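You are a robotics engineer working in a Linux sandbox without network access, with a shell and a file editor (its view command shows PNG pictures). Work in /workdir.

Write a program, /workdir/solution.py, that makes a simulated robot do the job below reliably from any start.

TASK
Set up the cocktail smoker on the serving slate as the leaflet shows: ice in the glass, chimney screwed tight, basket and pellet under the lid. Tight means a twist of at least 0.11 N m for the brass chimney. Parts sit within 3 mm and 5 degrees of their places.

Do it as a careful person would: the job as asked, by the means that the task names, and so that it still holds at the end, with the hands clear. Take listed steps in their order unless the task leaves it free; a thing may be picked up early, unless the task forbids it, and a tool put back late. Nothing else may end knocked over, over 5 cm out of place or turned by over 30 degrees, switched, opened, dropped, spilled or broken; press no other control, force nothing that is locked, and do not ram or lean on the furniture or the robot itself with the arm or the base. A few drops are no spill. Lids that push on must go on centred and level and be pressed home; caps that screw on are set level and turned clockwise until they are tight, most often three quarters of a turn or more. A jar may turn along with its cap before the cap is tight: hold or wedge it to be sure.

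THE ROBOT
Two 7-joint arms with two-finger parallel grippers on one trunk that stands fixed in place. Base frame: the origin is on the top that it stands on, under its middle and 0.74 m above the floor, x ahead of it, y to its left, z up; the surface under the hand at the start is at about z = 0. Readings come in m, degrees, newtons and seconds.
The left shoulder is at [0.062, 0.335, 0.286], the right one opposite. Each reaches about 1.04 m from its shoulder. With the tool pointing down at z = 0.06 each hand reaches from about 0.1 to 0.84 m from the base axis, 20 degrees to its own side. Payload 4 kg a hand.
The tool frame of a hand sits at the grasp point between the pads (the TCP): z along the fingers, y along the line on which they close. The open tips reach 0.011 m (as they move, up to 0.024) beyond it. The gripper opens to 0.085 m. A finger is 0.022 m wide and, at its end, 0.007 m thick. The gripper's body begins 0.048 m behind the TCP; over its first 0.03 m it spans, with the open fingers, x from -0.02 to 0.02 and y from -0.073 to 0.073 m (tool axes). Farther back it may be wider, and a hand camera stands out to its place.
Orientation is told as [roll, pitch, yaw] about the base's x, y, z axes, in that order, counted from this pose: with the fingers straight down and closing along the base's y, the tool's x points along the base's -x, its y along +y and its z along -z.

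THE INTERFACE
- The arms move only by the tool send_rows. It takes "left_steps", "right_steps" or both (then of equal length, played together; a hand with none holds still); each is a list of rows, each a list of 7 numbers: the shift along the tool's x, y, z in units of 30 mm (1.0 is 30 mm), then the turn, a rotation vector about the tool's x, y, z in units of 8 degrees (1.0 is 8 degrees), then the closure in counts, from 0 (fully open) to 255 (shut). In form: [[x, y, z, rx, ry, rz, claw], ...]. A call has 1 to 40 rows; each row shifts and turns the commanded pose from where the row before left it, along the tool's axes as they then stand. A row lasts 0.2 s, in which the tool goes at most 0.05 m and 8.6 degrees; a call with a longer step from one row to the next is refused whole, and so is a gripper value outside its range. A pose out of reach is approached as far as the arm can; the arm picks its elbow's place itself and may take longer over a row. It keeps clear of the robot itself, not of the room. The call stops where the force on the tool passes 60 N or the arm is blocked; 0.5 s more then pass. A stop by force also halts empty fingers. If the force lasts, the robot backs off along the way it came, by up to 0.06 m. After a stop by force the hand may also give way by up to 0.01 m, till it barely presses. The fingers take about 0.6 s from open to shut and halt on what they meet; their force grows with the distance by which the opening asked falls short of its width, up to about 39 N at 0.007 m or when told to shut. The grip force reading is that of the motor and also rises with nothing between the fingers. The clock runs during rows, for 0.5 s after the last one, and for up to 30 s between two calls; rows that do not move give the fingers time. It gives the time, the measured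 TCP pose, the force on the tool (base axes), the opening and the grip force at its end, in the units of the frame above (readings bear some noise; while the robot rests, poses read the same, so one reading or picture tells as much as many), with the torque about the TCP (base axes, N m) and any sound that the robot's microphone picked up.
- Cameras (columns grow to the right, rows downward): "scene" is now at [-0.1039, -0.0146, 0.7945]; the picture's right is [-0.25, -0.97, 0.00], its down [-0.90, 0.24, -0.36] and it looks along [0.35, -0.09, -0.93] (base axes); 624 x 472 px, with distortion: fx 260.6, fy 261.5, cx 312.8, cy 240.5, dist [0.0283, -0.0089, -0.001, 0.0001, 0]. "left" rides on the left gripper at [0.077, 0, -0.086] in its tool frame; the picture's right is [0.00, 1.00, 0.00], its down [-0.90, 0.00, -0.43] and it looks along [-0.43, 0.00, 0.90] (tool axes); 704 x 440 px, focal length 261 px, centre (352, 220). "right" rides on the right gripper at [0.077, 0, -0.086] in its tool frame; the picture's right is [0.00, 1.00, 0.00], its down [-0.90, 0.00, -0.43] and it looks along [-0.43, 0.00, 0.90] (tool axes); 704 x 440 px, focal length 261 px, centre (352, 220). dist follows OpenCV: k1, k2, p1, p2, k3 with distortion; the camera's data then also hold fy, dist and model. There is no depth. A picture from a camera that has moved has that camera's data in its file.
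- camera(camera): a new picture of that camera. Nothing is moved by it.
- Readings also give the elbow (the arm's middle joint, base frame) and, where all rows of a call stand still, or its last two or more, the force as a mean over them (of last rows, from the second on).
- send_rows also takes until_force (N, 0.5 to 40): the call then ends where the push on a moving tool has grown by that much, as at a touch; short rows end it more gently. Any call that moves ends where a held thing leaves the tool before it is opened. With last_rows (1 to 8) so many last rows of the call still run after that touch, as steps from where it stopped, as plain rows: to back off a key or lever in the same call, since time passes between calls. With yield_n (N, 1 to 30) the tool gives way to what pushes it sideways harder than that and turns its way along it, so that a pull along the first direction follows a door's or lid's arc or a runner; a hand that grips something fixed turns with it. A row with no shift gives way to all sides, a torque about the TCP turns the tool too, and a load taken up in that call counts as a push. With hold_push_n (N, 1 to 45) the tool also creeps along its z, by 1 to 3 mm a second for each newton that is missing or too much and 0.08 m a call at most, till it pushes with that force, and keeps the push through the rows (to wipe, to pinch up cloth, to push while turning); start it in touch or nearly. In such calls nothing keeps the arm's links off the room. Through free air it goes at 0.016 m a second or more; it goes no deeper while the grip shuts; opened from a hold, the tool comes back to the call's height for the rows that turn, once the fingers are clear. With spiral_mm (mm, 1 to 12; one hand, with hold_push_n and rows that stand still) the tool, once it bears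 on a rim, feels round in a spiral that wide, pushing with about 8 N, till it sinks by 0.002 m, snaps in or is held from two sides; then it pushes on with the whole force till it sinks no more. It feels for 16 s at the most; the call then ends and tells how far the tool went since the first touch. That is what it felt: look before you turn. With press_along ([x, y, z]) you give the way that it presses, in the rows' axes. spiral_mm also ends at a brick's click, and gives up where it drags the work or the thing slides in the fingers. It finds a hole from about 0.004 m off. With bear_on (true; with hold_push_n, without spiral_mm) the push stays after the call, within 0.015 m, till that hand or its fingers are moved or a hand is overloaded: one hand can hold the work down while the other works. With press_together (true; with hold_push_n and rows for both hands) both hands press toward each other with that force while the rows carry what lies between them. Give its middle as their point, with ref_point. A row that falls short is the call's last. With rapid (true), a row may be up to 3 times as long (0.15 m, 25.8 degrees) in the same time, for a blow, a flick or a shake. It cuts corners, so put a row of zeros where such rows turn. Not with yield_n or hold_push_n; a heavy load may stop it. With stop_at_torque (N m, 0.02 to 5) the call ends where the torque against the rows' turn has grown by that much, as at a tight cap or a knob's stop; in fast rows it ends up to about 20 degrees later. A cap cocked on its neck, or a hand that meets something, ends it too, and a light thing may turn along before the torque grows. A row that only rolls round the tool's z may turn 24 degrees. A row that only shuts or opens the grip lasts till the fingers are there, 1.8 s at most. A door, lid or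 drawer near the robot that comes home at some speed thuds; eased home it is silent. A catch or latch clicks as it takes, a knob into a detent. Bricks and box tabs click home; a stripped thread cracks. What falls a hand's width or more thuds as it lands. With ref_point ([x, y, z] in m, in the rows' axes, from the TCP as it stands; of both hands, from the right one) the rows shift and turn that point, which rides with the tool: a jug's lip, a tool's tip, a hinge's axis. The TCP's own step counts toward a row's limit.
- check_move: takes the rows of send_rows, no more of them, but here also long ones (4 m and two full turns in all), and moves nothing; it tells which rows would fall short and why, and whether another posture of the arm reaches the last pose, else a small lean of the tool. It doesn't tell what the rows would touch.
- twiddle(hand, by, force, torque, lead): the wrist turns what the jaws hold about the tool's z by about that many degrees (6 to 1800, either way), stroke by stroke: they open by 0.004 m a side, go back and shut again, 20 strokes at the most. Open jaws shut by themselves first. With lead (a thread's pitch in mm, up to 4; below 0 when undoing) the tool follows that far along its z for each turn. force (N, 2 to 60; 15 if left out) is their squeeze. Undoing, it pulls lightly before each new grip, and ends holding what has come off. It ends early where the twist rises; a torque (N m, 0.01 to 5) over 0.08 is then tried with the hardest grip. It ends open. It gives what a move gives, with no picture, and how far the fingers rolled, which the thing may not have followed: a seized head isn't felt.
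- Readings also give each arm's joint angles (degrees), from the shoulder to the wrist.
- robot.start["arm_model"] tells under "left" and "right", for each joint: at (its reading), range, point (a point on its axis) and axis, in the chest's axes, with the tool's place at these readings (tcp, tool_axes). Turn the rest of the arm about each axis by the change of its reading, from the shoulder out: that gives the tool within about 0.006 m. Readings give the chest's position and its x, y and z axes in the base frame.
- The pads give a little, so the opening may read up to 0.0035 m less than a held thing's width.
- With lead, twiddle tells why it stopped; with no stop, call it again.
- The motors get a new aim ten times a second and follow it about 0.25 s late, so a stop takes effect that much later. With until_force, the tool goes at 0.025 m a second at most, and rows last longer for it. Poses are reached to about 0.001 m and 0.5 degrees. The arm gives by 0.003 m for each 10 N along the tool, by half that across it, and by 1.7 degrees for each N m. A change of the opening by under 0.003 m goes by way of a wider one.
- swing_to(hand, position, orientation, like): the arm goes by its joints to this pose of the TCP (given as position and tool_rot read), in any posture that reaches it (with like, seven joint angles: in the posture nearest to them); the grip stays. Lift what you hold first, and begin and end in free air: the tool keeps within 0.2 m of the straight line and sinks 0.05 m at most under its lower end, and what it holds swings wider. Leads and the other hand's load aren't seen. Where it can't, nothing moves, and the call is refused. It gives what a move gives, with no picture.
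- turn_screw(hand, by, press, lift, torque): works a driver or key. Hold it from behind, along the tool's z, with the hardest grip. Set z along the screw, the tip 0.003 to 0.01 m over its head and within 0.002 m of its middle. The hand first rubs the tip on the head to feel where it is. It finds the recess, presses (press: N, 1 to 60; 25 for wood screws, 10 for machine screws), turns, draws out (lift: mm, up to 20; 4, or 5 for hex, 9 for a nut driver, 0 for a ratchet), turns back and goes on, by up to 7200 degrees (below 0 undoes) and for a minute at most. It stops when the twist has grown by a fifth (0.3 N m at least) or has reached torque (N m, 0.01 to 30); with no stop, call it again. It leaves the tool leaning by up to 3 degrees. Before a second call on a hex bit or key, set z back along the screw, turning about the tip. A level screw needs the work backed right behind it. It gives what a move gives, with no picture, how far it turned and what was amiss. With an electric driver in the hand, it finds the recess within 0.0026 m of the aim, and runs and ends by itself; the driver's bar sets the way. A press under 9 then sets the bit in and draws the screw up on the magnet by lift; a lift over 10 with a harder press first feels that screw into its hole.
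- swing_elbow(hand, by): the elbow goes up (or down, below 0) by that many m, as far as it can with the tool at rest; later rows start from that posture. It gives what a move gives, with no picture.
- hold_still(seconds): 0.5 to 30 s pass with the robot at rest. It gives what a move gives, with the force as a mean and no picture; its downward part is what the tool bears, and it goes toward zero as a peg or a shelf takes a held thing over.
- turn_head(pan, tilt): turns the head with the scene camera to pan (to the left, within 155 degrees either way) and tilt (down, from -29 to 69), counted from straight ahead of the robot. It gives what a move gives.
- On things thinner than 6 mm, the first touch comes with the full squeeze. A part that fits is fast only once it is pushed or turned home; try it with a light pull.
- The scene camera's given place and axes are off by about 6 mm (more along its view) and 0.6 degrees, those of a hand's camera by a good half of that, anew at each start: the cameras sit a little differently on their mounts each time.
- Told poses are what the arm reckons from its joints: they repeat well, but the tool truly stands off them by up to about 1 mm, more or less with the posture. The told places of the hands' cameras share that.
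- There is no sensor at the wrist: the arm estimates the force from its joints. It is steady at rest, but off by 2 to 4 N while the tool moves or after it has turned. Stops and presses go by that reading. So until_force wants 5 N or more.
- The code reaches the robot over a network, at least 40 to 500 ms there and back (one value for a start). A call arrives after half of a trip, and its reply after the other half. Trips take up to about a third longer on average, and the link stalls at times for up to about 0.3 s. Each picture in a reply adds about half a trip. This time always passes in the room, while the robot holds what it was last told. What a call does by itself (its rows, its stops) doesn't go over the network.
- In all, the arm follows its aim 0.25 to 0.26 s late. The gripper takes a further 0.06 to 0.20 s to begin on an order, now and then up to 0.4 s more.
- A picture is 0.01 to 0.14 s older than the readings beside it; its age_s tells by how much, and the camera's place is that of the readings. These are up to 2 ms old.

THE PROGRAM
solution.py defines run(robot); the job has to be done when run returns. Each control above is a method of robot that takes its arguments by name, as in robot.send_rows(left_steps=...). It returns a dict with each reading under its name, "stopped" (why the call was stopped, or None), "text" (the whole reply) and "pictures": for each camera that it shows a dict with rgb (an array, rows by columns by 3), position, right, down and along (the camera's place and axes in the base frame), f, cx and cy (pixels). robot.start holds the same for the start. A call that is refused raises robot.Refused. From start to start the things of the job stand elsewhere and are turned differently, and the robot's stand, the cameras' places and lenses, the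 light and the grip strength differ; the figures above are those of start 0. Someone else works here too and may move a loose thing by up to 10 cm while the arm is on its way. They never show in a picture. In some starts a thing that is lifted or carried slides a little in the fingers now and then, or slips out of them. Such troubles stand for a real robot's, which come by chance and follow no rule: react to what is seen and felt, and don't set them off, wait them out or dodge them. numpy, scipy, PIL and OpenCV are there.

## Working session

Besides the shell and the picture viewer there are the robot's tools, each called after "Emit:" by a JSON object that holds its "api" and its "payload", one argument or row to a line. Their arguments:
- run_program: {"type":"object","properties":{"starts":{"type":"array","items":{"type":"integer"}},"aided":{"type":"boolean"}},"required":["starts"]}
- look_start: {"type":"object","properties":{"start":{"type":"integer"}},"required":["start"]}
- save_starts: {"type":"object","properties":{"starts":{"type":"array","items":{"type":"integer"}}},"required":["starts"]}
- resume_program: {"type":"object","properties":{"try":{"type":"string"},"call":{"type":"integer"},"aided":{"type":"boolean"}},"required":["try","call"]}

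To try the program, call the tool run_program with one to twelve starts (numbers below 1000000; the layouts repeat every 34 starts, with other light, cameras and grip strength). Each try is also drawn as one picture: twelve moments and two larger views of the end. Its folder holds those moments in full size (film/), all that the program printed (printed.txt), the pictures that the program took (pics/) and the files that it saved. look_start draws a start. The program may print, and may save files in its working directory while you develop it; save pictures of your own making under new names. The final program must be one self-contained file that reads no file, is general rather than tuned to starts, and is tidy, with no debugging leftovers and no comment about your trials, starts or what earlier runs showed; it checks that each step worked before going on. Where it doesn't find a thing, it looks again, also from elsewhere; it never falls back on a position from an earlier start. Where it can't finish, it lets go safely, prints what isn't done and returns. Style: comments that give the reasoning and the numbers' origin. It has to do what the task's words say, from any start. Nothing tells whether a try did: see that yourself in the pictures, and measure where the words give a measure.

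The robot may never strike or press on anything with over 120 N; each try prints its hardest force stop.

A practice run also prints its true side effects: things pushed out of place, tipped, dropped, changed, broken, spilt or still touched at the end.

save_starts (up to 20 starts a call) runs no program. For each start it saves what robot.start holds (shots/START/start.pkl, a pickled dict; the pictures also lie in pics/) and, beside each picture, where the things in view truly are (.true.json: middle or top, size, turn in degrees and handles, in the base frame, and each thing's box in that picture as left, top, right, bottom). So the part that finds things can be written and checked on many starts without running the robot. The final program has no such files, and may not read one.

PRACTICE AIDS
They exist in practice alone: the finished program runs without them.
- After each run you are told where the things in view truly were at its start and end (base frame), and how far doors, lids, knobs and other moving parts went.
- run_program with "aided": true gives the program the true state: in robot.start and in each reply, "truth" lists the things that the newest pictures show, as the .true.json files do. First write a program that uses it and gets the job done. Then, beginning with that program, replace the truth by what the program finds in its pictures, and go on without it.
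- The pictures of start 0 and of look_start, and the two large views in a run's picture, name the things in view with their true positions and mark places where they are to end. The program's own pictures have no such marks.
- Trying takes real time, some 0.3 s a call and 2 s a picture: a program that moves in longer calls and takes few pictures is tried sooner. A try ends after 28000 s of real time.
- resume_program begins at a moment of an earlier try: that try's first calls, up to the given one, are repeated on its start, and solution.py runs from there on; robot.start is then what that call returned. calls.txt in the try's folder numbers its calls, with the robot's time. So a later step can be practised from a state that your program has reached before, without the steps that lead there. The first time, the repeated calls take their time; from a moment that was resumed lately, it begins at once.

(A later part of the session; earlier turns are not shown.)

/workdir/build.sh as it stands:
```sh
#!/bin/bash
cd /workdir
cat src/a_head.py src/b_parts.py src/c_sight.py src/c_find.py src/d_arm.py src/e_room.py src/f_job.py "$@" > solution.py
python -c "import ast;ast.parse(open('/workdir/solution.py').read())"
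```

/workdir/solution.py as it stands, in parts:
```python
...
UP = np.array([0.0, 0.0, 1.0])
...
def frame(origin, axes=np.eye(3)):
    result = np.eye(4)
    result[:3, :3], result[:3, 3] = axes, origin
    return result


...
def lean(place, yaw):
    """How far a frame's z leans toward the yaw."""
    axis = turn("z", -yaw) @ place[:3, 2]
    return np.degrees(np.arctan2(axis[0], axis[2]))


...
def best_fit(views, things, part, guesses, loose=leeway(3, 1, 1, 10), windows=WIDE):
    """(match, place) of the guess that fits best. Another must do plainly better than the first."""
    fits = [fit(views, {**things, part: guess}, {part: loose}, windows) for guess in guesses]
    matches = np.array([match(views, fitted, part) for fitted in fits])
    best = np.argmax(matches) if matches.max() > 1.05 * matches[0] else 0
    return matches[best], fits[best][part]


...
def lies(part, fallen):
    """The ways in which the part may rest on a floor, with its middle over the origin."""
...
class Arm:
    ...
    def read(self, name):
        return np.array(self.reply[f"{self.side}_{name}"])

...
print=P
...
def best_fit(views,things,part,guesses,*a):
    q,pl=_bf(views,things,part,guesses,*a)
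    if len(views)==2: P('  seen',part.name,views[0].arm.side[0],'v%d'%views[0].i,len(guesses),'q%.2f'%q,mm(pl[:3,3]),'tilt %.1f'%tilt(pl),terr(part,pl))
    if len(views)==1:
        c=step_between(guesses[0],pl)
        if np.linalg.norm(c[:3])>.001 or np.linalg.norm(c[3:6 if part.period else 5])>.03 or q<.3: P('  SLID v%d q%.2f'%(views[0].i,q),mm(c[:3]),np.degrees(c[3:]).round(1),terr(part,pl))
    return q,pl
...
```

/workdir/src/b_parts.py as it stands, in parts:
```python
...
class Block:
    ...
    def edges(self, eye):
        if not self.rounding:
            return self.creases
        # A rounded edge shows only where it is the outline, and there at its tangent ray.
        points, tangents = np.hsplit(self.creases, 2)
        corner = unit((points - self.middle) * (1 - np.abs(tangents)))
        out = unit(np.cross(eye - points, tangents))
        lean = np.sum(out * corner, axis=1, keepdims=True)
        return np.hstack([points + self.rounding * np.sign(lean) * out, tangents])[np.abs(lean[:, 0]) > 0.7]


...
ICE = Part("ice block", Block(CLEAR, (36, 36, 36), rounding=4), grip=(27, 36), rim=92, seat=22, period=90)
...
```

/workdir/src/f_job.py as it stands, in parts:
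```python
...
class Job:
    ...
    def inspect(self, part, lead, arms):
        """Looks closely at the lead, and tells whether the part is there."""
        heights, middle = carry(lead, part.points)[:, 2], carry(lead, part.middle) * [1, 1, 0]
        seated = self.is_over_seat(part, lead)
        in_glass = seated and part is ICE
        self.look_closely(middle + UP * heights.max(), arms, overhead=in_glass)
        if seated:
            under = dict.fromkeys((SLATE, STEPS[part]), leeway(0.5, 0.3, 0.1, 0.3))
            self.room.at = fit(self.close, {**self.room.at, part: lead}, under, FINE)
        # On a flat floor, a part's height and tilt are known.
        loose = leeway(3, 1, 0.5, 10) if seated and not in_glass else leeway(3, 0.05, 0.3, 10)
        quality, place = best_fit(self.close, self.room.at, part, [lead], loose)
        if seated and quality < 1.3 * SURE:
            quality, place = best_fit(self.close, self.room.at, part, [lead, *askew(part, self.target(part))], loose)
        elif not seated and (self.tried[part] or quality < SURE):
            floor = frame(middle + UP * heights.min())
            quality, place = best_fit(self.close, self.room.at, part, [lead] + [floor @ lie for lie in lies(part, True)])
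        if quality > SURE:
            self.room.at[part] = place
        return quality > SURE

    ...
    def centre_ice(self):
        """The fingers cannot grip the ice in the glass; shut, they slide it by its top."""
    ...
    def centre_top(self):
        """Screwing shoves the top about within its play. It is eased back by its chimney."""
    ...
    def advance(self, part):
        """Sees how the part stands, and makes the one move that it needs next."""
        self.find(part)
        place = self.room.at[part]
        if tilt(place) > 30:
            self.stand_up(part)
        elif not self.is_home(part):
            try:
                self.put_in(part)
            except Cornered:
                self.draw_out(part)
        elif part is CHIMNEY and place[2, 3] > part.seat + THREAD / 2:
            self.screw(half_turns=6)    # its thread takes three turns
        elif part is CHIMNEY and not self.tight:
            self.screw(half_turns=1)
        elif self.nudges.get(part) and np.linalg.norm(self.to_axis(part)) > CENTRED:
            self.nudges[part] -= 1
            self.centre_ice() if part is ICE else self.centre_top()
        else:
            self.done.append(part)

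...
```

```bash
cd /workdir; cat src/c_sight.py src/c_find.py
```

```text
# ---------------------------------------------------------------------------------------------
# Seeing. A part's edges are drawn into the pictures and its place is shifted until they lie on
# edges that the pictures show.
# ---------------------------------------------------------------------------------------------

CAMERA_ON_TOOL = frame([0.077, 0.0, -0.086], turn("zy", [90, -25.5]))
ALONG_NORMAL = np.arange(-10, 10.1, 0.5)    # where an edge is looked for, in pixels
# How far off an edge may be in each turn of a fit, in pixels.
WIDE, FINE = (5, 4, 4, 3, 3, 2, 1.5, 1, 1), (2.5, 2, 1.5, 1, 1, 1)


class View:
    """A picture from a hand's camera."""

    def __init__(self, arm, picture):
        self.arm = arm
        self.told = frame(picture["position"], np.column_stack([picture[axis] for axis in ("right", "down", "along")]))
        self.tool = self.told @ np.linalg.inv(CAMERA_ON_TOOL)
        self.focus = picture["f"]
        self.centre = np.array([picture["cx"], picture["cy"]]) - 0.5
        rgb = cv2.GaussianBlur(np.float32(picture["rgb"]), (0, 0), 0.7)
        # Colours are told against the blue table, which takes out brightness and colour cast.
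        lit = cv2.resize(rgb, None, fx=1 / 8, fy=1 / 8, interpolation=cv2.INTER_AREA).reshape(-1, 3)
        blueness = np.log((lit[:, 2] + 30) / (lit[:, 0] + 30))
        self.table = np.median(lit[blueness > np.percentile(blueness, 92) - 0.06], axis=0)
        self.rgb = rgb / np.maximum(self.table, 1)
        self.open = np.pad(np.ones(np.subtract(rgb.shape[:2], 4), np.uint8), 2)
        for corners in hand_blocks(arm.opening):
            self.cover(carry(self.tool, corners))

    def cover(self, points):
        """Leaves out what lies behind these points, which ride with the hand."""
        outline = cv2.convexHull(np.int32(self.project(points).round()))
        cv2.polylines(cv2.fillConvexPoly(self.open, outline, 0), [outline], True, 0, 4)

    @property
    def camera(self):
        return self.told @ self.arm.mount

    def project(self, points):
        seen = carry(np.linalg.inv(self.camera), points)
        return self.centre + self.focus * seen[..., :2] / np.maximum(seen[..., 2:], 1e-3)

    @staticmethod
    def sample(image, pixels):
        flat = np.float32(pixels).reshape(-1, 2)
        # OpenCV wants the pixels as a map of moderate width.
        rows = np.pad(flat, ((0, 256 - len(flat) % 256), (0, 0))).reshape(-1, 256, 2)
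        values = cv2.remap(image, rows, None, cv2.INTER_LINEAR)
        return values.reshape(-1, *image.shape[2:])[:len(flat)].reshape(pixels.shape[:-1] + image.shape[2:])

    def tones(self, pixels):
        """(brightness, redness, yellowness) as logarithms; the table has 0, 0, 0."""
        red, green, blue = np.moveaxis(np.log(self.sample(self.rgb, pixels) * 0.9 + 0.1), -1, 0)
        return np.stack([(red + green + blue) / 3, red - green, green - blue], axis=-1)

    def shows(self, points, things):
        shown = self.sample(self.open, self.project(points)) > 0
        for part, place in things.items():
            shown[shown] = ~part.hides(place, points[shown], self.camera[:3, 3])
        return shown

    def edges_of(self, part, things):
        """The rows [point, tangent] of the part's edges in sight, in its own frame."""
        place = things[part]
        eye = carry(np.linalg.inv(place), self.camera[:3, 3])
        edges = np.vstack([solid.edges(eye) for solid in part.solids])
        return edges[self.shows(carry(place, edges[:, :3]), things)]

    def trace(self, part, edges, place):
        """The contrast across each edge point, and the pixels by which the point shifts for a
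        step of the part (base axes) and of the camera on its mount."""
        camera = self.camera
        points, tangents = np.hsplit(carry_edges(np.linalg.inv(camera) @ place, edges), 2)
        normals = unit(np.cross(points, tangents)[:, :2])
        flat = points[:, :2] / points[:, 2:]
        pixels = self.centre + self.focus * flat
        outward = pixels - self.project(carry(place, part.middle))
        normals *= np.where(np.sum(normals * outward, axis=1, keepdims=True) < 0, -1, 1)
        slope = np.column_stack([normals, -np.sum(normals * flat, axis=1)]) * self.focus / points[:, 2:]
        by_mount = -np.hstack([slope, np.cross(points, slope)])
        slope = slope @ camera[:3, :3].T
        by_place = np.hstack([slope, np.cross(edges[:, :3] @ place[:3, :3].T, slope)])
        steps = np.arange(-10.5, 10.6, 0.5)[:, None]
        colours = self.sample(self.rgb, pixels[:, None] + steps * normals[:, None])
        contrast = np.linalg.norm(stress_hue(colours[:, 2:] - colours[:, :-2]), axis=2)
        if part is ICE:
            # Its outline is faint and the lines within it are bright: seek the outermost edge.
            contrast = np.minimum(3 * contrast, 0.25) + 0.03 * contrast
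            beyond = ndimage.maximum_filter1d(contrast, 7, axis=1)[:, np.minimum(np.arange(41) + 7, 40)]
            contrast = np.maximum(contrast - 0.8 * beyond, 0)
        return contrast, by_place, by_mount


def stress_hue(rgb):
    """A change of hue counts for more than one of brightness, which a shadow makes as well."""
    return rgb @ np.float32(2.5 * np.eye(3) - 0.5)


def nearest_edges(contrast, window, blur=0.0):
    """For each edge point, how far off the best edge within the window is, and its clearness."""
    if blur:
        contrast = ndimage.gaussian_filter1d(np.minimum(contrast, 0.3), 2 * blur, axis=1)
    before, here, after = contrast[:, :-2], contrast[:, 1:-1], contrast[:, 2:]
    clear = here ** 2 / (here ** 2 + 0.08 ** 2) * ((here >= before) & (here > after))
    offsets = ALONG_NORMAL[1:-1] + 0.25 * (after - before) / np.maximum(2 * here - before - after, 1e-6) * (clear > 0)
    best = np.arange(len(here)), np.argmax(clear * here ** 0.3 * np.exp(-0.5 * (offsets / window) ** 2), axis=1)
    return offsets[best], clear[best] * np.exp(-0.5 * (offsets[best] / window) ** 2)


def leeway(across, up, tip, yaw):
    """How far a place is expected to be off, as a covariance; from millimetres and degrees."""
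    return np.diag([across / 1000, across / 1000, up / 1000, *np.radians([tip, tip, yaw])]) ** 2


def fit(views, things, leeways, windows=WIDE, mounts=()):
    """Shifts the parts that have a leeway, and the cameras of the arms in mounts, till the
    edges match. Gives the new places of all things."""
    things, expected = dict(things), dict(things)
    slots = {key: slice(6 * i, 6 * i + 6) for i, key in enumerate([*leeways, *mounts])}
    firmness = np.linalg.inv(block_diag(*leeways.values(), *[leeway(3.5, 4.5, 0.4, 0.4)] * len(mounts)))
    for turn_number, window in enumerate(windows):
        if turn_number % 3 == 0:
            sightings = [(view, part, view.edges_of(part, things)) for view in views for part in leeways]
        strayed = [step_between(expected[part], things[part]) for part in leeways]
        strayed += [step_between(np.eye(4), arm.mount) for arm in mounts]
        matrix, pull = firmness.copy(), -firmness @ np.concatenate(strayed)
        for view, part, edges in sightings:
            if len(edges) < 8:
                continue
            contrast, by_place, by_mount = view.trace(part, edges, things[part])
            offsets, weights = nearest_edges(contrast, window, max(window - 2, 0) * 0.7)
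            slopes = np.zeros((len(edges), len(pull)))
            slopes[:, slots[part]] = by_place
            if view.arm in mounts:
                slopes[:, slots[view.arm]] = by_mount
            # Neighbouring points err together, so each counts as if it were a pixel off.
            matrix += slopes.T * weights @ slopes
            pull += slopes.T * weights @ offsets
        step = np.linalg.solve(matrix, pull)
        for part in leeways:
            things[part] = nudged(things[part], step[slots[part]])
        for arm in mounts:
            arm.mount = nudged(arm.mount, step[slots[arm]])
    return things


def likeness(tones, colour):
    """1 within the colour's ranges, fading beyond them by about the pictures' grain."""
    low, high = np.float32(colour).T
    beyond = np.maximum(np.maximum(low - tones, tones - high), 0) / np.float32([0.1, 0.025, 0.025])
    return np.exp(-np.sum(beyond ** 2, axis=-1))


def match(views, things, part):
    """The share of the part's edges that the views bear out, times that of its skin."""
    edges_found, skin_found = [np.zeros(5)], [np.zeros(1)]
    for view in views:
        edges = view.edges_of(part, things)
        if len(edges):
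            edges_found.append(nearest_edges(view.trace(part, edges, things[part])[0], 0.8)[1])
        for solid in part.solids:
            skin = carry(things[part], solid.skin)
            tones = view.tones(view.project(skin[view.shows(skin, things)]))
            mirrored = 0.7 * likeness(tones, MIRRORED) * (solid.colour is STEEL)    # or a mere shadow
            skin_found.append(np.maximum(likeness(tones, solid.colour), mirrored))
    return np.concatenate(edges_found).mean() * np.sqrt(np.concatenate(skin_found).mean())


def best_fit(views, things, part, guesses, loose=leeway(3, 1, 1, 10), windows=WIDE):
    """(match, place) of the guess that fits best. Another must do plainly better than the first."""
    fits = [fit(views, {**things, part: guess}, {part: loose}, windows) for guess in guesses]
    matches = np.array([match(views, fitted, part) for fitted in fits])
    best = np.argmax(matches) if matches.max() > 1.05 * matches[0] else 0
    return matches[best], fits[best][part]


def is_gone(view, things, part):
    """Whether the view shows nothing but bare table where the part was."""
    points = carry(things[part], part.points)
    others = {other: place for other, place in things.items() if other is not part}
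    if np.linalg.norm(points[0] - view.camera[:3, 3]) > 0.5 or view.shows(points, others).mean() < 0.8:
        return False
    bare = likeness(view.tones(view.project(points)), TABLE).mean()
    return bare > 0.7 and match([view], fit([view], things, {part: leeway(1, 1, 0.1, 3)}), part) < 0.1


# ---------------------------------------------------------------------------------------------
# Finding. Thrown onto a level plane, all views agree on what lies at that plane's height.
# ---------------------------------------------------------------------------------------------

def lies(part, fallen):
    """The ways in which the part may rest on a floor, with its middle over the origin."""
    for tipped in (0, *part.tumbles) if fallen else (0,):
        yaws = np.arange(0, 360 if tipped % 180 else part.period or 1, 5 if part is SLATE else 15)
        # A fallen torch stays on the end of its nozzle, or rolls on till that props it.
        for spin, yaw in product((-75, 75) if tipped == 90 and part is TORCH else (0,), yaws):
            axes = turn("zyz", [spin, tipped, yaw])
            yield frame([*-(axes @ part.middle)[:2], -np.min(part.points @ axes[2])], axes)


def askew(part, seat):
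    """The ways in which the part may sit in its seat, or hang on the rim round it."""
    for yaw in range(0, part.period or 1, 15):
        yield seat @ standing(0, 0, 0, yaw)
    if part is not ICE:    # which is too small and slippery to hang
        for yaw, (tipped, by) in product(range(0, 360, 60), ((0, 0.004), (10, 0.004), (20, 0.008))):
            rise = min(part.rim - part.seat, part.radius * np.radians(tipped or 90))
            yield seat @ frame(turn("z", yaw) @ [-by, 0, rise], turn("zyz", [-yaw, tipped, yaw]))


class Sweep:
    CELL = 0.002
    WAYS = np.radians(np.arange(0, 180, 22.5))

    def __init__(self, views, low, high):
        self.views, self.low, self.maps = views, np.array(low), {}
        x, y = np.meshgrid(*[np.arange(a, b, self.CELL) for a, b in zip(low, high)], indexing="ij")
        self.grid = np.stack([x, y, 0 * x], axis=-1)

    def blend(self, height, measure):
        """The mean of a measure over the views; the nearer ones have more say."""
        total, says = 0.0, 0.1
        for view in self.views:
            pixels = view.project(self.grid + UP * height)
            distance = np.linalg.norm(self.grid + UP * height - view.camera[:3, 3], axis=-1)
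            say = np.float32(view.sample(view.open, pixels) * (0.4 / np.maximum(distance, 0.35)) ** 4)
            total, says = total + say * measure(view, pixels), says + say
        return total / says

    def edge_map(self, height):
        """For each of the WAYS, how plainly an edge runs that way through each cell, from 0 to 255."""
        def plainness(view, pixels):
            dx, dy = np.gradient(stress_hue(view.sample(view.rgb, pixels)), axis=(0, 1))
            xx, xy, yy = (np.einsum("ijk,ijk->ij", a, b) for a, b in ((dx, dx), (dx, dy), (dy, dy)))
            cos, sin = np.float32([np.cos(self.WAYS), np.sin(self.WAYS)])[..., None, None]
            return ((xx * sin ** 2 - 2 * xy * sin * cos + yy * cos ** 2) / (xx + yy + 0.04 ** 2)) ** 3

        level = round(height / 0.004)
        if level not in self.maps:
            self.maps[level] = np.uint8(255 * self.blend(level * 0.004, plainness) + 0.5)
        return self.maps[level]

    def colour_map(self, height, colour):
        level = round(height / 0.008)
        if (level, colour) not in self.maps:
            self.maps[level, colour] = self.blend(
                level * 0.008, lambda view, pixels: likeness(view.tones(pixels), colour))
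        return self.maps[level, colour]

    def footprint(self, points):
        hull = cv2.convexHull(np.int32(np.round((points[:, :2] - self.low) / self.CELL))[:, ::-1].copy())
        return cv2.fillConvexPoly(np.zeros(self.grid.shape[:2], np.uint8), hull, 1) > 0

    def score(self, part, lie, bare):
        """For each cell, how well the part would fit there, lying so and seen from above."""
        def at(cells, point):
            return np.roll(cells, -np.round(point[:2] / self.CELL).astype(int), axis=(0, 1))

        eye = carry(np.linalg.inv(lie), 10 * UP)
        edges = carry_edges(lie, np.vstack([solid.edges(eye) for solid in part.solids]))
        edges = edges[~part.hides(lie, edges[:, :3], 10 * UP) & (np.abs(edges[:, 5]) < 0.7)]
        edges = edges[edges[:, 2] > np.min(carry(lie, part.points)[:, 2]) + 0.008]
        edge = np.array([at(self.edge_map(row[2])[round(bearing(row[3:]) / 22.5) % 8], row)
                         for row in thinned(edges, 50)])
        if part.clear:
            # With no colour to go by, its outline has to show on all four sides.
            edge = np.prod([side.mean(axis=0, dtype=np.float32) for side in np.array_split(edge, 4)], axis=0) ** 0.25
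        else:
            edge = edge.mean(axis=0, dtype=np.float32) + 25    # the right colour alone counts a tenth
        colour = []
        for solid in part.solids:
            skin = carry(lie, solid.skin + 0.12 * (solid.skin.mean(axis=0) - solid.skin))
            cells = bare if part.clear else self.colour_map(skin[:, 2].mean(), solid.colour)
            colour += [at(cells, point) for point in thinned(skin, 25)]
        return edge * np.mean(colour, axis=0)

    def guesses(self, part, things, fallen=False):
        """(score, place) of where the part may be among the things: best first, no two alike."""
        bare = np.minimum(1.4 * self.colour_map(0, TABLE), 1)
        floor, free = np.zeros(bare.shape), np.ones(bare.shape, bool)
        for other, place in things.items():
            covered = self.footprint(carry(place, other.points * [0.85, 0.85, 1]))
            if other in FLOORS:
                floor[covered] = FLOORS[other]
                bare[covered] = fallen or other is DISH
            elif other is not part:
                free[covered] = False
        # What is printed on the leaflets has no bare floor round it.
        free = free * np.minimum(0.4 + 1.5 * ndimage.uniform_filter(bare, int(2 * part.reach / self.CELL) + 25), 1)
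        found = []
        for lie, raised_by in product(lies(part, fallen), (0, FLOORS[SLATE]) if fallen else (0,)):
            fitting = free * (np.abs(floor - raised_by) < 0.009)
            if not fitting.any():
                continue
            score = self.score(part, standing(0, 0, raised_by) @ lie, bare) * fitting
            peaks = np.argwhere((score == ndimage.maximum_filter(score, 11)) & (score > 0))
            for i, j in peaks[np.argsort(-score[tuple(peaks.T)])[:8]]:
                found.append((score[i, j], frame(self.grid[i, j] + UP * floor[i, j]) @ lie))
        given = []
        for score, place in sorted(found, key=lambda pair: -pair[0]):
            steps = [step_between(place, other) for other in given]
            if all(np.linalg.norm(step[:3]) > 0.015 or np.linalg.norm(step[3:]) > 0.5 for step in steps):
                given.append(place)
                yield score, place

    def find(self, part, things, fallen, refuted):
        """(match, place) of the guess that the views bear out best; refuted places count less."""
        guesses, found = list(islice(self.guesses(part, things, fallen), 16 if fallen else 6)), [(0, None)]
        for score, guess in guesses:
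            if score > 0.4 * guesses[0][0]:
                quality, place = best_fit(self.views, things, part, [guess], leeway(4, 0.1, 0.05, 10))
                doubts = sum(np.linalg.norm((place - other)[:3, 3]) < 0.02 for other in refuted)
                found.append((quality * 0.8 ** doubts, place))
        return max(found, key=lambda pair: pair[0])

    def clutter(self, known):
        """The distance to all that is not among the known sets of points, as a function.

        Where no view shows bare table something stands, up to where a view sees past it."""
        table = self.colour_map(0, TABLE) > 0.4
        centre, size, angle = cv2.minAreaRect(np.float32(self.grid[ndimage.binary_opening(table, iterations=4)][:, :2]))
        taken = self.footprint(cv2.boxPoints((centre, np.subtract(size, 0.03), angle))) & ~table
        taken &= ~ndimage.binary_dilation(np.any([self.footprint(points) for points in known], axis=0), iterations=4)
        taken = ndimage.binary_opening(taken)[::2, ::2]
        pasts = []
        for view in self.views:
            pixels = np.indices(view.open.shape[::-1]).T
            pasts.append(cv2.erode(np.uint8(likeness(view.tones(pixels), TABLE) > 0.6) * view.open, np.ones((3, 3))))
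        level_gaps, field = [], []    # in cells: within each layer, and to any layer up to it
        for height in np.arange(0, 0.3, 2 * self.CELL):
            level_gaps.insert(0, np.minimum(cv2.distanceTransform(np.uint8(~taken), cv2.DIST_L2, 0), 1000))
            field.append(np.min([np.hypot(gaps, below) for below, gaps in enumerate(level_gaps)], axis=0))
            points = self.grid[::2, ::2][taken] + UP * height
            if height > 0.01:
                taken[taken] = ~np.any([view.sample(past, view.project(points))
                                        for view, past in zip(self.views, pasts)], axis=0)
        field, corner, cell = np.stack(field, axis=-1), [*self.low, 0], 2 * self.CELL

        def distance(points):
            cells = (points - corner) / cell
            within = np.clip(cells, 0, np.array(field.shape) - 1)
            return cell * (ndimage.map_coordinates(field, within.T, order=1) + np.linalg.norm(cells - within, axis=1))
        return distance
```

```bash
cd /workdir; cp -r src /tmp/src_before_tidy; python - <<'EOF'
def sub(path, a, b):
    s = open(path).read()
    assert s.count(a) == 1, (path, a, s.count(a))
    open(path, 'w').write(s.replace(a, b))

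sub('src/f_job.py', """            floor = frame(middle + UP * heights.min())
            quality, place = best_fit(self.close, self.room.at, part, [lead] + [floor @ lie for lie in lies(part, True)])
""", """            fallen = [frame(middle + UP * heights.min()) @ lie for lie in lies(part, True)]
            quality, place = best_fit(self.close, self.room.at, part, [lead, *fallen])
""")
sub('src/b_parts.py', """        lean = np.sum(out * corner, axis=1, keepdims=True)
        return np.hstack([points + self.rounding * np.sign(lean) * out, tangents])[np.abs(lean[:, 0]) > 0.7]
""", """        facing = np.sum(out * corner, axis=1, keepdims=True)
        return np.hstack([points + self.rounding * np.sign(facing) * out, tangents])[np.abs(facing[:, 0]) > 0.7]
""")
sub('src/f_job.py', """            self.centre_ice() if part is ICE else self.centre_top()
""", """            if part is ICE:
                self.centre_ice()
            else:
                self.centre_top()
""")
EOF
./build.sh; awk 'length>120 {print FILENAME": "FNR}' solution.py; wc -l solution.py; grep -n "open(\|pickle\|truth\|import os\|import time" solution.py; grep -n "#" solution.py | wc -l; python -c "import solution; print('ok')"
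```

```text
1502 solution.py
96
ok
```

Emit:
{"api": "run_program", "payload": {
  "starts": [10001,10004,10007,10010,10013,10016,10019,10022,10025,10028],
  "aided": false
}}

```text
start 10001: the program ran to its end; ended at 1007 s after 528 calls; force stops 0; side effects: none; picture: runs/044_start10001/film.png
truly, at the start (base frame, m): serving slate middle [0.275, -0.145, 0.009], turned 83.0 degrees; rocks glass middle [0.118, 0.064, 0.042], turned -109.0 degrees; ice block middle [0.417, 0.083, 0.018], turned -62.0 degrees; rim seal middle [0.032, -0.217, 0.006], turned -30.0 degrees; smoke top middle [0.425, -0.005, 0.018], turned -90.0 degrees; mesh basket middle [0.377, -0.119, 0.012], turned 79.0 degrees; wood pellet middle [0.407, -0.2, 0.016], turned 8.0 degrees; snuffer lid middle [0.161, -0.113, 0.035], turned 91.0 degrees; bar torch middle [0.37, -0.419, 0.054], turned -136.0 degrees; brass chimney middle [0.145, -0.204, 0.014], turned 0.0 degrees; ice dish middle [0.33, 0.055, 0.005], turned -90.0 degrees; smoker leaflet middle [0.579, -0.125, 0.133], turned -90.0 degrees; thumb nut middle [0.34, 0.165, 0.01], turned -90.0 degrees; thumb nut middle [0.285, 0.165, 0.01], turned -90.0 degrees; button plate middle [0.425, 0.23, 0.014], turned -90.0 degrees; plate rest middle [0.425, 0.23, 0.006], turned -90.0 degrees
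truly, at the end (base frame, m): serving slate middle [0.275, -0.145, 0.009], turned 83.0 degrees; rocks glass middle [0.273, -0.173, 0.05], turned -145.0 degrees; smoke top middle [0.271, -0.173, 0.106], turned -27.0 degrees; snuffer lid middle [0.271, -0.173, 0.159], turned 81.0 degrees; bar torch middle [0.273, -0.086, 0.062], turned 172.0 degrees
The smoker is set up.

start 10004: the program ran to its end; ended at 1061 s after 529 calls; force stops 0; side effects: none; picture: runs/044_start10004/film.png
truly, at the start (base frame, m): serving slate middle [0.304, -0.11, 0.009], turned -93.0 degrees; rocks glass middle [0.085, 0.141, 0.042], turned 48.0 degrees; ice block middle [0.242, 0.043, 0.018], turned 155.0 degrees; rim seal middle [0.14, 0.027, 0.006], turned 120.0 degrees; smoke top middle [0.425, 0.045, 0.018], turned -90.0 degrees; mesh basket middle [0.267, -0.256, 0.012], turned -2.0 degrees; wood pellet middle [0.446, -0.237, 0.016], turned 48.0 degrees; snuffer lid middle [0.423, -0.142, 0.035], turned -110.0 degrees; bar torch middle [0.354, -0.279, 0.054], turned 103.0 degrees; brass chimney middle [0.194, -0.271, 0.014], turned 126.0 degrees; smoker leaflet middle [0.582, -0.083, 0.133], turned -90.0 degrees; ice dish middle [0.33, 0.105, 0.005], turned -90.0 degrees; button plate middle [0.425, 0.28, 0.014], turned -90.0 degrees; plate rest middle [0.425, 0.28, 0.006], turned -90.0 degrees; thumb nut middle [0.34, 0.215, 0.01], turned -90.0 degrees; thumb nut middle [0.285, 0.215, 0.01], turned -90.0 degrees
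truly, at the end (base frame, m): serving slate middle [0.304, -0.11, 0.009], turned -93.0 degrees; rocks glass middle [0.307, -0.082, 0.05], turned 3.0 degrees; smoke top middle [0.305, -0.082, 0.106], turned 148.0 degrees; snuffer lid middle [0.306, -0.083, 0.159], turned -108.0 degrees; bar torch middle [0.309, -0.168, 0.062], turned -2.0 degrees; valve holder middle [0.32, 0.645, 0.009], turned -90.0 degrees
The smoker is set up.

start 10007: the program ran to its end; ended at 1301 s after 574 calls; force stops 0; side effects: none; picture: runs/044_start10007/film.png
truly, at the start (base frame, m): serving slate middle [0.302, -0.121, 0.009], turned -86.0 degrees; rocks glass middle [0.135, 0.18, 0.042], turned 66.0 degrees; ice block middle [0.426, -0.144, 0.018], turned -174.0 degrees; rim seal middle [0.208, 0.067, 0.006], turned -5.0 degrees; smoke top middle [0.425, 0.091, 0.018], turned -90.0 degrees; mesh basket middle [0.107, -0.189, 0.012], turned -84.0 degrees; wood pellet middle [0.199, -0.009, 0.016], turned -52.0 degrees; snuffer lid middle [0.413, -0.036, 0.035], turned 22.0 degrees; bar torch middle [0.192, -0.247, 0.054], turned -160.0 degrees; brass chimney middle [0.127, -0.112, 0.014], turned 30.0 degrees; ice dish middle [0.33, 0.105, 0.005], turned -90.0 degrees; thumb nut middle [0.34, 0.215, 0.01], turned -90.0 degrees; smoker leaflet middle [0.579, -0.075, 0.133], turned -90.0 degrees; thumb nut middle [0.285, 0.215, 0.01], turned -90.0 degrees; button plate middle [0.425, 0.28, 0.014], turned -90.0 degrees; plate rest middle [0.425, 0.28, 0.006], turned -90.0 degrees
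truly, at the end (base frame, m): serving slate middle [0.302, -0.121, 0.009], turned -86.0 degrees; rocks glass middle [0.301, -0.094, 0.05], turned 45.0 degrees; smoke top middle [0.3, -0.094, 0.106], turned 162.0 degrees; snuffer lid middle [0.3, -0.094, 0.159], turned 41.0 degrees; bar torch middle [0.315, -0.179, 0.062], turned 5.0 degrees; valve holder middle [0.32, 0.645, 0.009], turned -90.0 degrees
brass chimney: stopped in row 8 (left hand): the held thing left the tool; the commanded pose is now the measured one; looking again
The smoker is set up.

start 10010: the program ran to its end; ended at 1029 s after 520 calls; force stops 0; side effects: none; picture: runs/044_start10010/film.png
truly, at the start (base frame, m): serving slate middle [0.295, -0.056, 0.009], turned -95.0 degrees; rocks glass middle [0.158, 0.053, 0.042], turned 57.0 degrees; ice block middle [0.247, 0.086, 0.018], turned -92.0 degrees; rim seal middle [0.226, -0.228, 0.006], turned 147.0 degrees; smoke top middle [0.425, 0.045, 0.018], turned -90.0 degrees; mesh basket middle [0.38, -0.26, 0.012], turned -3.0 degrees; wood pellet middle [0.198, -0.066, 0.016], turned 79.0 degrees; snuffer lid middle [0.425, -0.159, 0.035], turned -101.0 degrees; bar torch middle [0.333, -0.32, 0.054], turned -152.0 degrees; brass chimney middle [0.133, -0.078, 0.014], turned 165.0 degrees; smoker leaflet middle [0.579, -0.075, 0.133], turned -90.0 degrees; ice dish middle [0.33, 0.105, 0.005], turned -90.0 degrees; button plate middle [0.425, 0.28, 0.014], turned -90.0 degrees; thumb nut middle [0.34, 0.215, 0.01], turned -90.0 degrees; plate rest middle [0.425, 0.28, 0.006], turned -90.0 degrees; thumb nut middle [0.285, 0.215, 0.01], turned -90.0 degrees
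truly, at the end (base frame, m): serving slate middle [0.296, -0.056, 0.009], turned -96.0 degrees; rocks glass middle [0.3, -0.029, 0.05], turned 19.0 degrees; smoke top middle [0.298, -0.029, 0.106], turned -46.0 degrees; snuffer lid middle [0.298, -0.029, 0.159], turned -89.0 degrees; bar torch middle [0.3, -0.115, 0.062], turned -6.0 degrees; valve holder middle [0.32, 0.645, 0.009], turned -90.0 degrees
The smoker is set up.

start 10013: the program ran to its end; ended at 1119 s after 576 calls; force stops 0; side effects: none; picture: runs/044_start10013/film.png
truly, at the start (base frame, m): serving slate middle [0.284, -0.203, 0.009], turned -99.0 degrees; rocks glass middle [0.147, 0.106, 0.042], turned -180.0 degrees; ice block middle [0.394, -0.32, 0.018], turned 129.0 degrees; rim seal middle [0.13, -0.047, 0.006], turned 106.0 degrees; smoke top middle [0.425, -0.055, 0.018], turned -90.0 degrees; mesh basket middle [0.126, -0.149, 0.012], turned -42.0 degrees; wood pellet middle [0.266, -0.036, 0.016], turned -150.0 degrees; snuffer lid middle [0.417, -0.167, 0.035], turned 115.0 degrees; bar torch middle [0.422, -0.403, 0.054], turned -10.0 degrees; brass chimney middle [0.27, -0.399, 0.014], turned 42.0 degrees; ice dish middle [0.33, 0.005, 0.005], turned -90.0 degrees; thumb nut middle [0.34, 0.115, 0.01], turned -90.0 degrees; thumb nut middle [0.285, 0.115, 0.01], turned -90.0 degrees; smoker leaflet middle [0.579, -0.175, 0.133], turned -90.0 degrees; button plate middle [0.425, 0.18, 0.014], turned -90.0 degrees; plate rest middle [0.425, 0.18, 0.006], turned -90.0 degrees
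truly, at the end (base frame, m): serving slate middle [0.285, -0.203, 0.009], turned -99.0 degrees; rocks glass middle [0.29, -0.175, 0.05], turned 133.0 degrees; smoke top middle [0.289, -0.175, 0.106], turned 134.0 degrees; snuffer lid middle [0.289, -0.176, 0.159], turned 99.0 degrees; bar torch middle [0.284, -0.262, 0.062], turned -9.0 degrees
smoke top: the smoke top is not found; looking again
The smoker is set up.

start 10016: the program ran to its end; ended at 1424 s after 730 calls; force stops 0; side effects: none; picture: runs/044_start10016/film.png
truly, at the start (base frame, m): serving slate middle [0.31, -0.075, 0.009], turned -90.0 degrees; rocks glass middle [0.179, 0.11, 0.042], turned 99.0 degrees; ice block middle [0.367, 0.148, 0.018], turned 130.0 degrees; rim seal middle [0.179, -0.116, 0.006], turned -112.0 degrees; smoke top middle [0.425, 0.045, 0.018], turned -90.0 degrees; mesh basket middle [0.2, -0.314, 0.012], turned 30.0 degrees; wood pellet middle [0.282, -0.262, 0.016], turned 76.0 degrees; snuffer lid middle [0.425, -0.075, 0.035], turned -154.0 degrees; bar torch middle [0.08, -0.074, 0.054], turned -173.0 degrees; brass chimney middle [0.384, -0.255, 0.014], turned 75.0 degrees; smoker leaflet middle [0.579, -0.075, 0.133], turned -90.0 degrees; ice dish middle [0.33, 0.105, 0.005], turned -90.0 degrees; thumb nut middle [0.34, 0.215, 0.01], turned -90.0 degrees; button plate middle [0.425, 0.28, 0.014], turned -90.0 degrees; plate rest middle [0.425, 0.28, 0.006], turned -90.0 degrees; thumb nut middle [0.285, 0.215, 0.01], turned -90.0 degrees
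truly, at the end (base frame, m): serving slate middle [0.31, -0.075, 0.009], turned -90.0 degrees; rocks glass middle [0.312, -0.046, 0.05], turned 53.0 degrees; smoke top middle [0.31, -0.047, 0.106], turned -14.0 degrees; snuffer lid middle [0.31, -0.047, 0.159], turned 126.0 degrees; bar torch middle [0.318, -0.134, 0.062], turned 0.0 degrees; valve holder middle [0.32, 0.645, 0.009], turned -90.0 degrees
wood pellet: stopped in row 12 (left hand): the held thing left the tool; the commanded pose is now the measured one; looking again
wood pellet: stopped in row 10 (left hand): the held thing left the tool; the commanded pose is now the measured one; looking again
The smoker is set up.

start 10019: the program ran to its end; ended at 1074 s after 590 calls; force stops 0; side effects: none; picture: runs/044_start10019/film.png
truly, at the start (base frame, m): serving slate middle [0.28, -0.162, 0.009], turned -91.0 degrees; rocks glass middle [0.159, -0.003, 0.042], turned -167.0 degrees; ice block middle [0.425, -0.369, 0.018], turned 164.0 degrees; rim seal middle [0.108, -0.11, 0.006], turned 85.0 degrees; smoke top middle [0.425, -0.055, 0.018], turned -90.0 degrees; mesh basket middle [0.138, -0.233, 0.012], turned 124.0 degrees; wood pellet middle [0.238, -0.014, 0.016], turned -35.0 degrees; snuffer lid middle [0.236, -0.385, 0.035], turned 127.0 degrees; bar torch middle [0.309, -0.349, 0.054], turned 99.0 degrees; brass chimney middle [0.406, -0.18, 0.014], turned -180.0 degrees; smoker leaflet middle [0.579, -0.175, 0.133], turned -90.0 degrees; ice dish middle [0.33, 0.005, 0.005], turned -90.0 degrees; thumb nut middle [0.34, 0.115, 0.01], turned -90.0 degrees; button plate middle [0.425, 0.18, 0.014], turned -90.0 degrees; thumb nut middle [0.285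, 0.115, 0.01], turned -90.0 degrees; plate rest middle [0.425, 0.18, 0.006], turned -90.0 degrees
truly, at the end (base frame, m): serving slate middle [0.281, -0.163, 0.009], turned -91.0 degrees; rocks glass middle [0.282, -0.135, 0.05], turned -175.0 degrees; smoke top middle [0.282, -0.135, 0.106], turned -58.0 degrees; snuffer lid middle [0.282, -0.136, 0.159], turned 128.0 degrees; bar torch middle [0.288, -0.221, 0.062], turned -1.0 degrees
The smoker is set up.

start 10022: the program ran to its end; ended at 1036 s after 555 calls; force stops 0; side effects: none; picture: runs/044_start10022/film.png
truly, at the start (base frame, m): serving slate middle [0.281, -0.051, 0.009], turned -95.0 degrees; rocks glass middle [0.14, 0.107, 0.042], turned -91.0 degrees; ice block middle [0.244, 0.148, 0.018], turned 57.0 degrees; rim seal middle [0.248, -0.372, 0.006], turned 110.0 degrees; smoke top middle [0.425, 0.045, 0.018], turned -90.0 degrees; mesh basket middle [0.142, -0.046, 0.012], turned 63.0 degrees; wood pellet middle [0.139, 0.021, 0.016], turned -55.0 degrees; snuffer lid middle [0.398, -0.161, 0.035], turned -117.0 degrees; bar torch middle [0.278, -0.27, 0.054], turned 0.0 degrees; brass chimney middle [0.103, -0.183, 0.014], turned -115.0 degrees; smoker leaflet middle [0.58, -0.103, 0.133], turned -90.0 degrees; thumb nut middle [0.34, 0.215, 0.01], turned -90.0 degrees; ice dish middle [0.33, 0.105, 0.005], turned -90.0 degrees; button plate middle [0.425, 0.28, 0.014], turned -90.0 degrees; plate rest middle [0.425, 0.28, 0.006], turned -90.0 degrees; thumb nut middle [0.285, 0.215, 0.01], turned -90.0 degrees
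truly, at the end (base frame, m): serving slate middle [0.281, -0.051, 0.009], turned -95.0 degrees; rocks glass middle [0.285, -0.023, 0.05], turned -111.0 degrees; smoke top middle [0.284, -0.023, 0.106], turned -57.0 degrees; mesh basket middle [0.284, -0.023, 0.14], turned 71.0 degrees; wood pellet middle [0.284, -0.023, 0.147], turned -23.0 degrees; snuffer lid middle [0.283, -0.023, 0.159], turned -107.0 degrees; bar torch middle [0.284, -0.109, 0.062], turned -1.0 degrees; brass chimney middle [0.284, -0.023, 0.128], turned -46.0 degrees; valve holder middle [0.32, 0.645, 0.009], turned -90.0 degrees
The smoker is set up.

start 10025: the program ran to its end; ended at 1177 s after 552 calls; force stops 0; side effects: none; picture: runs/044_start10025/film.png
truly, at the start (base frame, m): serving slate middle [0.262, -0.001, 0.009], turned -89.0 degrees; rocks glass middle [0.097, 0.068, 0.042], turned 165.0 degrees; ice block middle [0.272, 0.208, 0.018], turned -136.0 degrees; rim seal middle [0.157, -0.194, 0.006], turned -115.0 degrees; smoke top middle [0.066, 0.201, 0.018], turned 50.0 degrees; mesh basket middle [0.159, -0.278, 0.012], turned 75.0 degrees; wood pellet middle [0.051, -0.115, 0.016], turned -109.0 degrees; snuffer lid middle [0.309, -0.171, 0.035], turned -51.0 degrees; bar torch middle [0.285, -0.264, 0.054], turned -109.0 degrees; brass chimney middle [0.158, -0.093, 0.014], turned 132.0 degrees; smoker leaflet middle [0.524, -0.031, 0.133], turned -89.0 degrees; soda gun leaflet middle [0.529, 0.48, 0.133], turned -90.0 degrees; button plate middle [0.375, 0.33, 0.014], turned -90.0 degrees; plate rest middle [0.375, 0.33, 0.006], turned -90.0 degrees; thumb nut middle [0.29, 0.265, 0.01], turned -90.0 degrees; ice dish middle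 [0.302, 0.161, 0.005], turned -77.0 degrees
truly, at the end (base frame, m): serving slate middle [0.263, -0.002, 0.009], turned -89.0 degrees; rocks glass middle [0.263, 0.026, 0.05], turned 146.0 degrees; smoke top middle [0.262, 0.026, 0.106], turned 117.0 degrees; snuffer lid middle [0.262, 0.026, 0.159], turned -46.0 degrees; bar torch middle [0.273, -0.059, 0.062], turned 2.0 degrees; valve holder middle [0.27, 0.695, 0.009], turned -90.0 degrees
The smoker is set up.

start 10028: the program ran to its end; ended at 1090 s after 552 calls; force stops 0; side effects: none; picture: runs/044_start10028/film.png
truly, at the start (base frame, m): serving slate middle [0.256, -0.102, 0.009], turned -88.0 degrees; rocks glass middle [0.146, -0.029, 0.042], turned 170.0 degrees; ice block middle [0.192, 0.085, 0.018], turned 74.0 degrees; rim seal middle [0.123, -0.143, 0.006], turned -111.0 degrees; smoke top middle [0.371, -0.065, 0.018], turned -91.0 degrees; mesh basket middle [0.312, -0.309, 0.012], turned 162.0 degrees; wood pellet middle [0.209, -0.377, 0.016], turned 1.0 degrees; snuffer lid middle [0.006, -0.177, 0.035], turned -50.0 degrees; bar torch middle [0.375, -0.246, 0.054], turned -83.0 degrees; brass chimney middle [0.176, 0.153, 0.014], turned 91.0 degrees; smoker leaflet middle [0.53, -0.122, 0.133], turned -90.0 degrees; ice dish middle [0.28, 0.055, 0.005], turned -90.0 degrees; thumb nut middle [0.29, 0.165, 0.01], turned -90.0 degrees; thumb nut middle [0.235, 0.165, 0.01], turned -90.0 degrees; button plate middle [0.375, 0.23, 0.014], turned -90.0 degrees; plate rest middle [0.375, 0.23, 0.006], turned -90.0 degrees
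truly, at the end (base frame, m): serving slate middle [0.256, -0.102, 0.009], turned -88.0 degrees; rocks glass middle [0.255, -0.072, 0.05], turned 161.0 degrees; smoke top middle [0.255, -0.073, 0.106], turned -69.0 degrees; snuffer lid middle [0.255, -0.073, 0.159], turned 5.0 degrees; bar torch middle [0.266, -0.16, 0.062], turned 2.0 degrees; valve holder middle [0.27, 0.595, 0.009], turned -90.0 degrees
The smoker is set up.
```

```bash
cd /workdir; ls runs/044_start10001 runs/044_start10001/film; cat > /tmp/chk.py <<'EOF'
import numpy as np
rows = {
10001: ((0.275,-0.145,83),(0.273,-0.173),(0.271,-0.173),(0.271,-0.173),(0.273,-0.086,172)),
10004: ((0.304,-0.11,-93),(0.307,-0.082),(0.305,-0.082),(0.306,-0.083),(0.309,-0.168,-2)),
10007: ((0.302,-0.121,-86),(0.301,-0.094),(0.3,-0.094),(0.3,-0.094),(0.315,-0.179,5)),
10010: ((0.296,-0.056,-96),(0.3,-0.029),(0.298,-0.029),(0.298,-0.029),(0.3,-0.115,-6)),
10013: ((0.285,-0.203,-99),(0.29,-0.175),(0.289,-0.175),(0.289,-0.176),(0.284,-0.262,-9)),
10016: ((0.31,-0.075,-90),(0.312,-0.046),(0.31,-0.047),(0.31,-0.047),(0.318,-0.134,0)),
10019: ((0.281,-0.163,-91),(0.282,-0.135),(0.282,-0.135),(0.282,-0.136),(0.288,-0.221,-1)),
10022: ((0.281,-0.051,-95),(0.285,-0.023),(0.284,-0.023),(0.283,-0.023),(0.284,-0.109,-1)),
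10025: ((0.263,-0.002,-89),(0.263,0.026),(0.262,0.026),(0.262,0.026),(0.273,-0.059,2)),
10028: ((0.256,-0.102,-88),(0.255,-0.072),(0.255,-0.073),(0.255,-0.073),(0.266,-0.16,2)),
}
for k,(s,g,t,l,to) in rows.items():
    a=np.radians(s[2]); u=np.array([np.cos(a),np.sin(a)])
    c=np.array(s[:2])-0.028*u; ct=np.array(s[:2])+0.058*u
    b=np.radians(to[2]); v=np.array([np.cos(b),np.sin(b)])
    print(k,[round(1000*np.linalg.norm(np.array(p)-c),1) for p in (g,t,l)], 'torch',round(1000*np.linalg.norm(np.array(to[:2])-0.009*v-ct),1),(to[2]-s[2]-90+180)%360-180)
EOF
python /tmp/chk.py; tail -5 runs/044_start10022/calls.txt | cut -c1-200
```

```text
runs/044_start10001:
calls.txt
film
film.png
pics
printed.txt
solution.py

runs/044_start10001/film:
00_0s.png
01_29s.png
02_74s.png
03_108s.png
04_152s.png
05_229s.png
06_289s.png
07_421s.png
08_528s.png
09_666s.png
10_920s.png
11_1007s.png
10001 [np.float64(1.4), np.float64(0.6), np.float64(0.6)] torch 0.2 -1
10004 [np.float64(1.5), np.float64(0.5), np.float64(1.1)] torch 1.0 1
10007 [np.float64(1.3), np.float64(0.9), np.float64(0.9)] torch 0.9 1
10010 [np.float64(1.4), np.float64(1.3), np.float64(1.3)] torch 1.2 0
10013 [np.float64(0.7), np.float64(0.5), np.float64(0.8)] torch 0.9 0
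10016 [np.float64(2.2), np.float64(0.0), np.float64(0.0)] torch 1.4 0
10019 [np.float64(0.5), np.float64(0.5), np.float64(1.1)] torch 1.0 0
10022 [np.float64(1.6), np.float64(0.6), np.float64(0.5)] torch 0.9 4
10025 [np.float64(0.5), np.float64(0.5), np.float64(0.5)] torch 0.7 1
10028 [np.float64(2.0), np.float64(1.0), np.float64(1.0)] torch 1.1 0
551 1024.1 s camera
552 1024.4 s check_move
553 1026.5 s send_rows
554 1031.9 s swing_to
555 1035.8 s swing_to
```

View /workdir/runs/044_start10022/film.png

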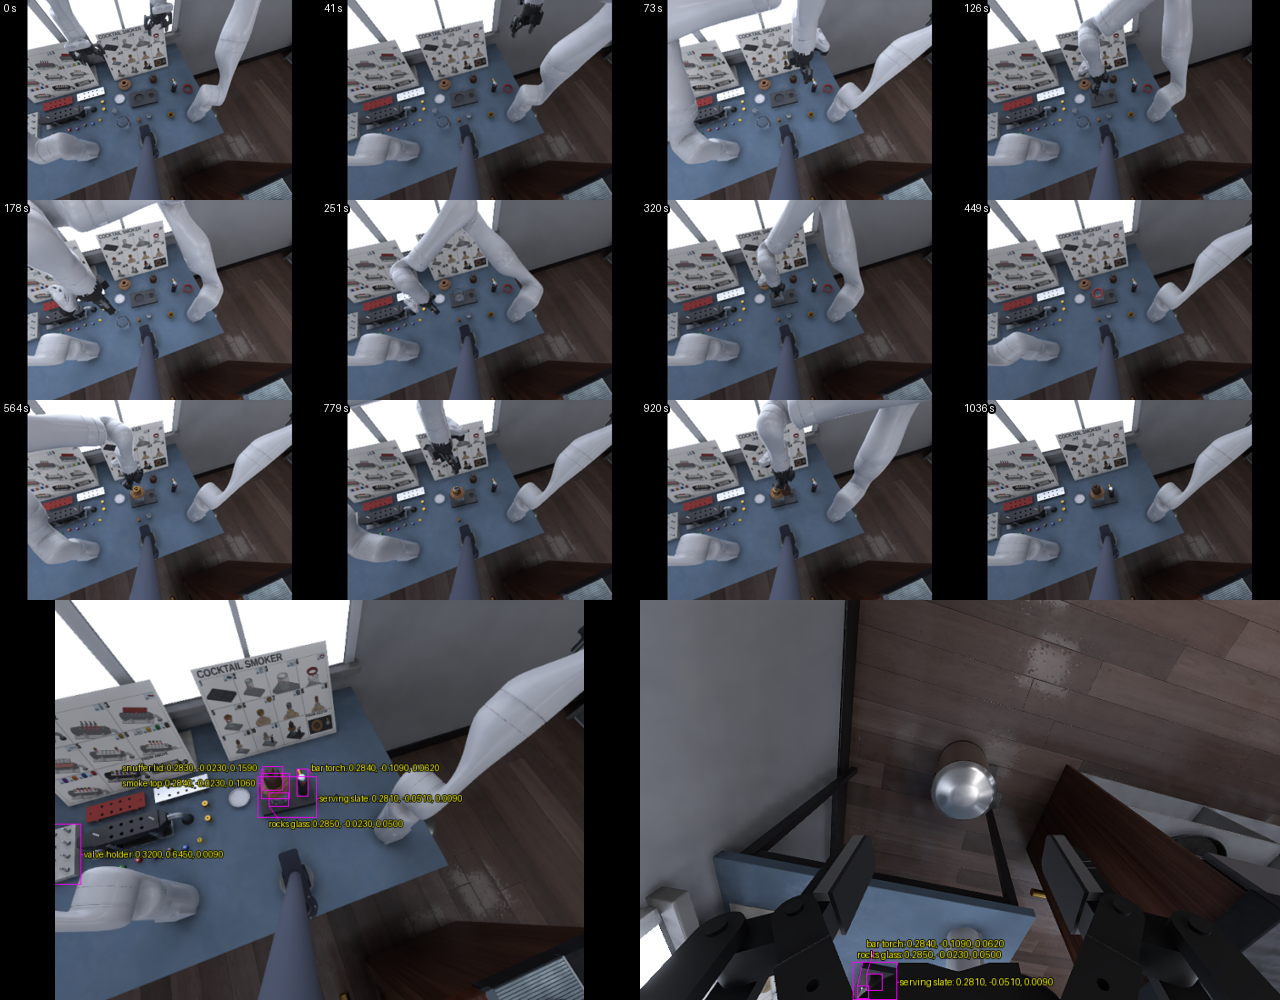

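```bash
cd /workdir; ls runs/044_start10022/pics | tail -24; cat dev/vl.py; sed -n 515,555p runs/044_start10022/calls.txt | tr '\n' ';'
```

```text
540_right.json
540_right.png
544_right.json
544_right.png
556_right.json
556_right.png
560_right.json
560_right.png
567_right.json
567_right.png
571_right.json
571_right.png
577_right.json
577_right.png
580_right.json
580_right.png
584_right.json
584_right.png
587_right.json
587_right.png
597_right.json
597_right.png
602_right.json
602_right.png
import sys,glob,time; sys.path.insert(0,'/workdir/dev')
from mont import *
import os
for f in ('a_head','b_parts','c_sight','c_find','d_arm','e_room','f_job'):
    if os.path.exists(f'/workdir/src/{f}.py'): exec(compile(open(f'/workdir/src/{f}.py').read(),f'/workdir/src/{f}.py','exec'))
np.set_printoptions(suppress=True,precision=2,linewidth=200)
ALL=(SLATE,*STEPS)
class FA:
    def __init__(s,side): s.side=side; s.mount=np.eye(4); s.table_colour=np.float32([80,100,125])
def mkview(d,arms):
    a=arms[d['cam']]; r=d['read']; c=d['cam']
    a.opening=r[c+'_grip_width']; a.frame=frame(r[c+'_position'],turn('xyz',r[c+'_tool_rot'])@FINGERS_DOWN)
    p=dict(d); p['rgb']=cv2.imdecode(d['png'],1)
    v=View(a,p); v.d=d; return v
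def tplace(d,p):
    t=d['truth'][p.name]; c=np.array(t['centre']); a=np.radians(t['yaw'])
    if p is TORCH: c[:2]-=.0088*np.array([np.cos(a),np.sin(a)])
    z=t['foot_top_z'][0]
    return standing(c[0],c[1],z,t['yaw'])
def truth(d): return {p:tplace(d,p) for p in ALL}
def draw(v,things,parts=None,centre=None,size=110,zoom=4):
    im=cv2.imdecode(v.d['png'],1)[:,:,::-1].astype(np.float32); im=np.clip(im*(130/v.table[1]),0,255)
    im[v.open==0]*=[1,.7,.7]
    if centre is None: o=np.zeros(2); w,h=704,440
    else: o=np.round(v.project(centre)-size/2); w=h=size
    M=np.array([[zoom,0,(-o[0]+.5)*zoom-.5],[0,zoom,(-o[1]+.5)*zoom-.5]])
    im=cv2.warpAffine(np.uint8(im),M,(int(w*zoom),int(h*zoom)),flags=cv2.INTER_CUBIC)
    for p in parts or things:
        e=v.edges_of(p,things)
        for q in (v.project(carry(things[p],e[:,:3]))-o+.5)*zoom-.5: cv2.circle(im,(int(round(q[0])),int(round(q[1]))),1 if zoom>2 else 0,(0,255,0),-1)
    return im
RUNS=sorted(glob.glob('/workdir/runs/016*/log.pkl'))+['/workdir/runs/013_start10/log.pkl']

NAME={p.name:p for p in KIT}
def nv(d):
    a=FA(d['cam']); a.mount=d['mount']; v=mkview(d,{d['cam']:a})
    v.at={NAME[k]:x for k,x in d['at'].items()}; v.held=d['held'] and NAME[d['held']]
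    if v.held: v.hp=v.tool@d['hold']
    return v
def mm(v): return '['+' '.join('%.1f'%(1000*x) for x in v)+']'
515 958.3 s check_move;516 958.5 s check_move;517 961.6 s send_rows;518 961.7 s camera;519 962.0 s check_move;520 962.3 s check_move;521 967.3 s send_rows;522 967.5 s camera;523 967.9 s check_move;524 969.1 s send_rows;525 969.4 s check_move;526 974.9 s send_rows;527 975.0 s camera;528 977.4 s send_rows;529 979.2 s send_rows;530 979.3 s camera;531 980.7 s send_rows;532 981.1 s check_move;533 984.2 s send_rows;534 984.3 s camera;535 984.9 s check_move;536 986.9 s send_rows;537 987.0 s camera;538 990.4 s send_rows;539 1007.5 s send_rows;540 1009.1 s send_rows;541 1010.9 s send_rows;542 1011.8 s send_rows;543 1013.2 s send_rows;544 1013.7 s check_move;545 1014.0 s check_move;546 1018.2 s send_rows;547 1018.4 s camera;548 1018.6 s check_move;549 1018.9 s check_move;550 1023.9 s send_rows;551 1024.1 s camera;552 1024.4 s check_move;553 1026.5 s send_rows;554 1031.9 s swing_to;555 1035.8 s swing_to;
```

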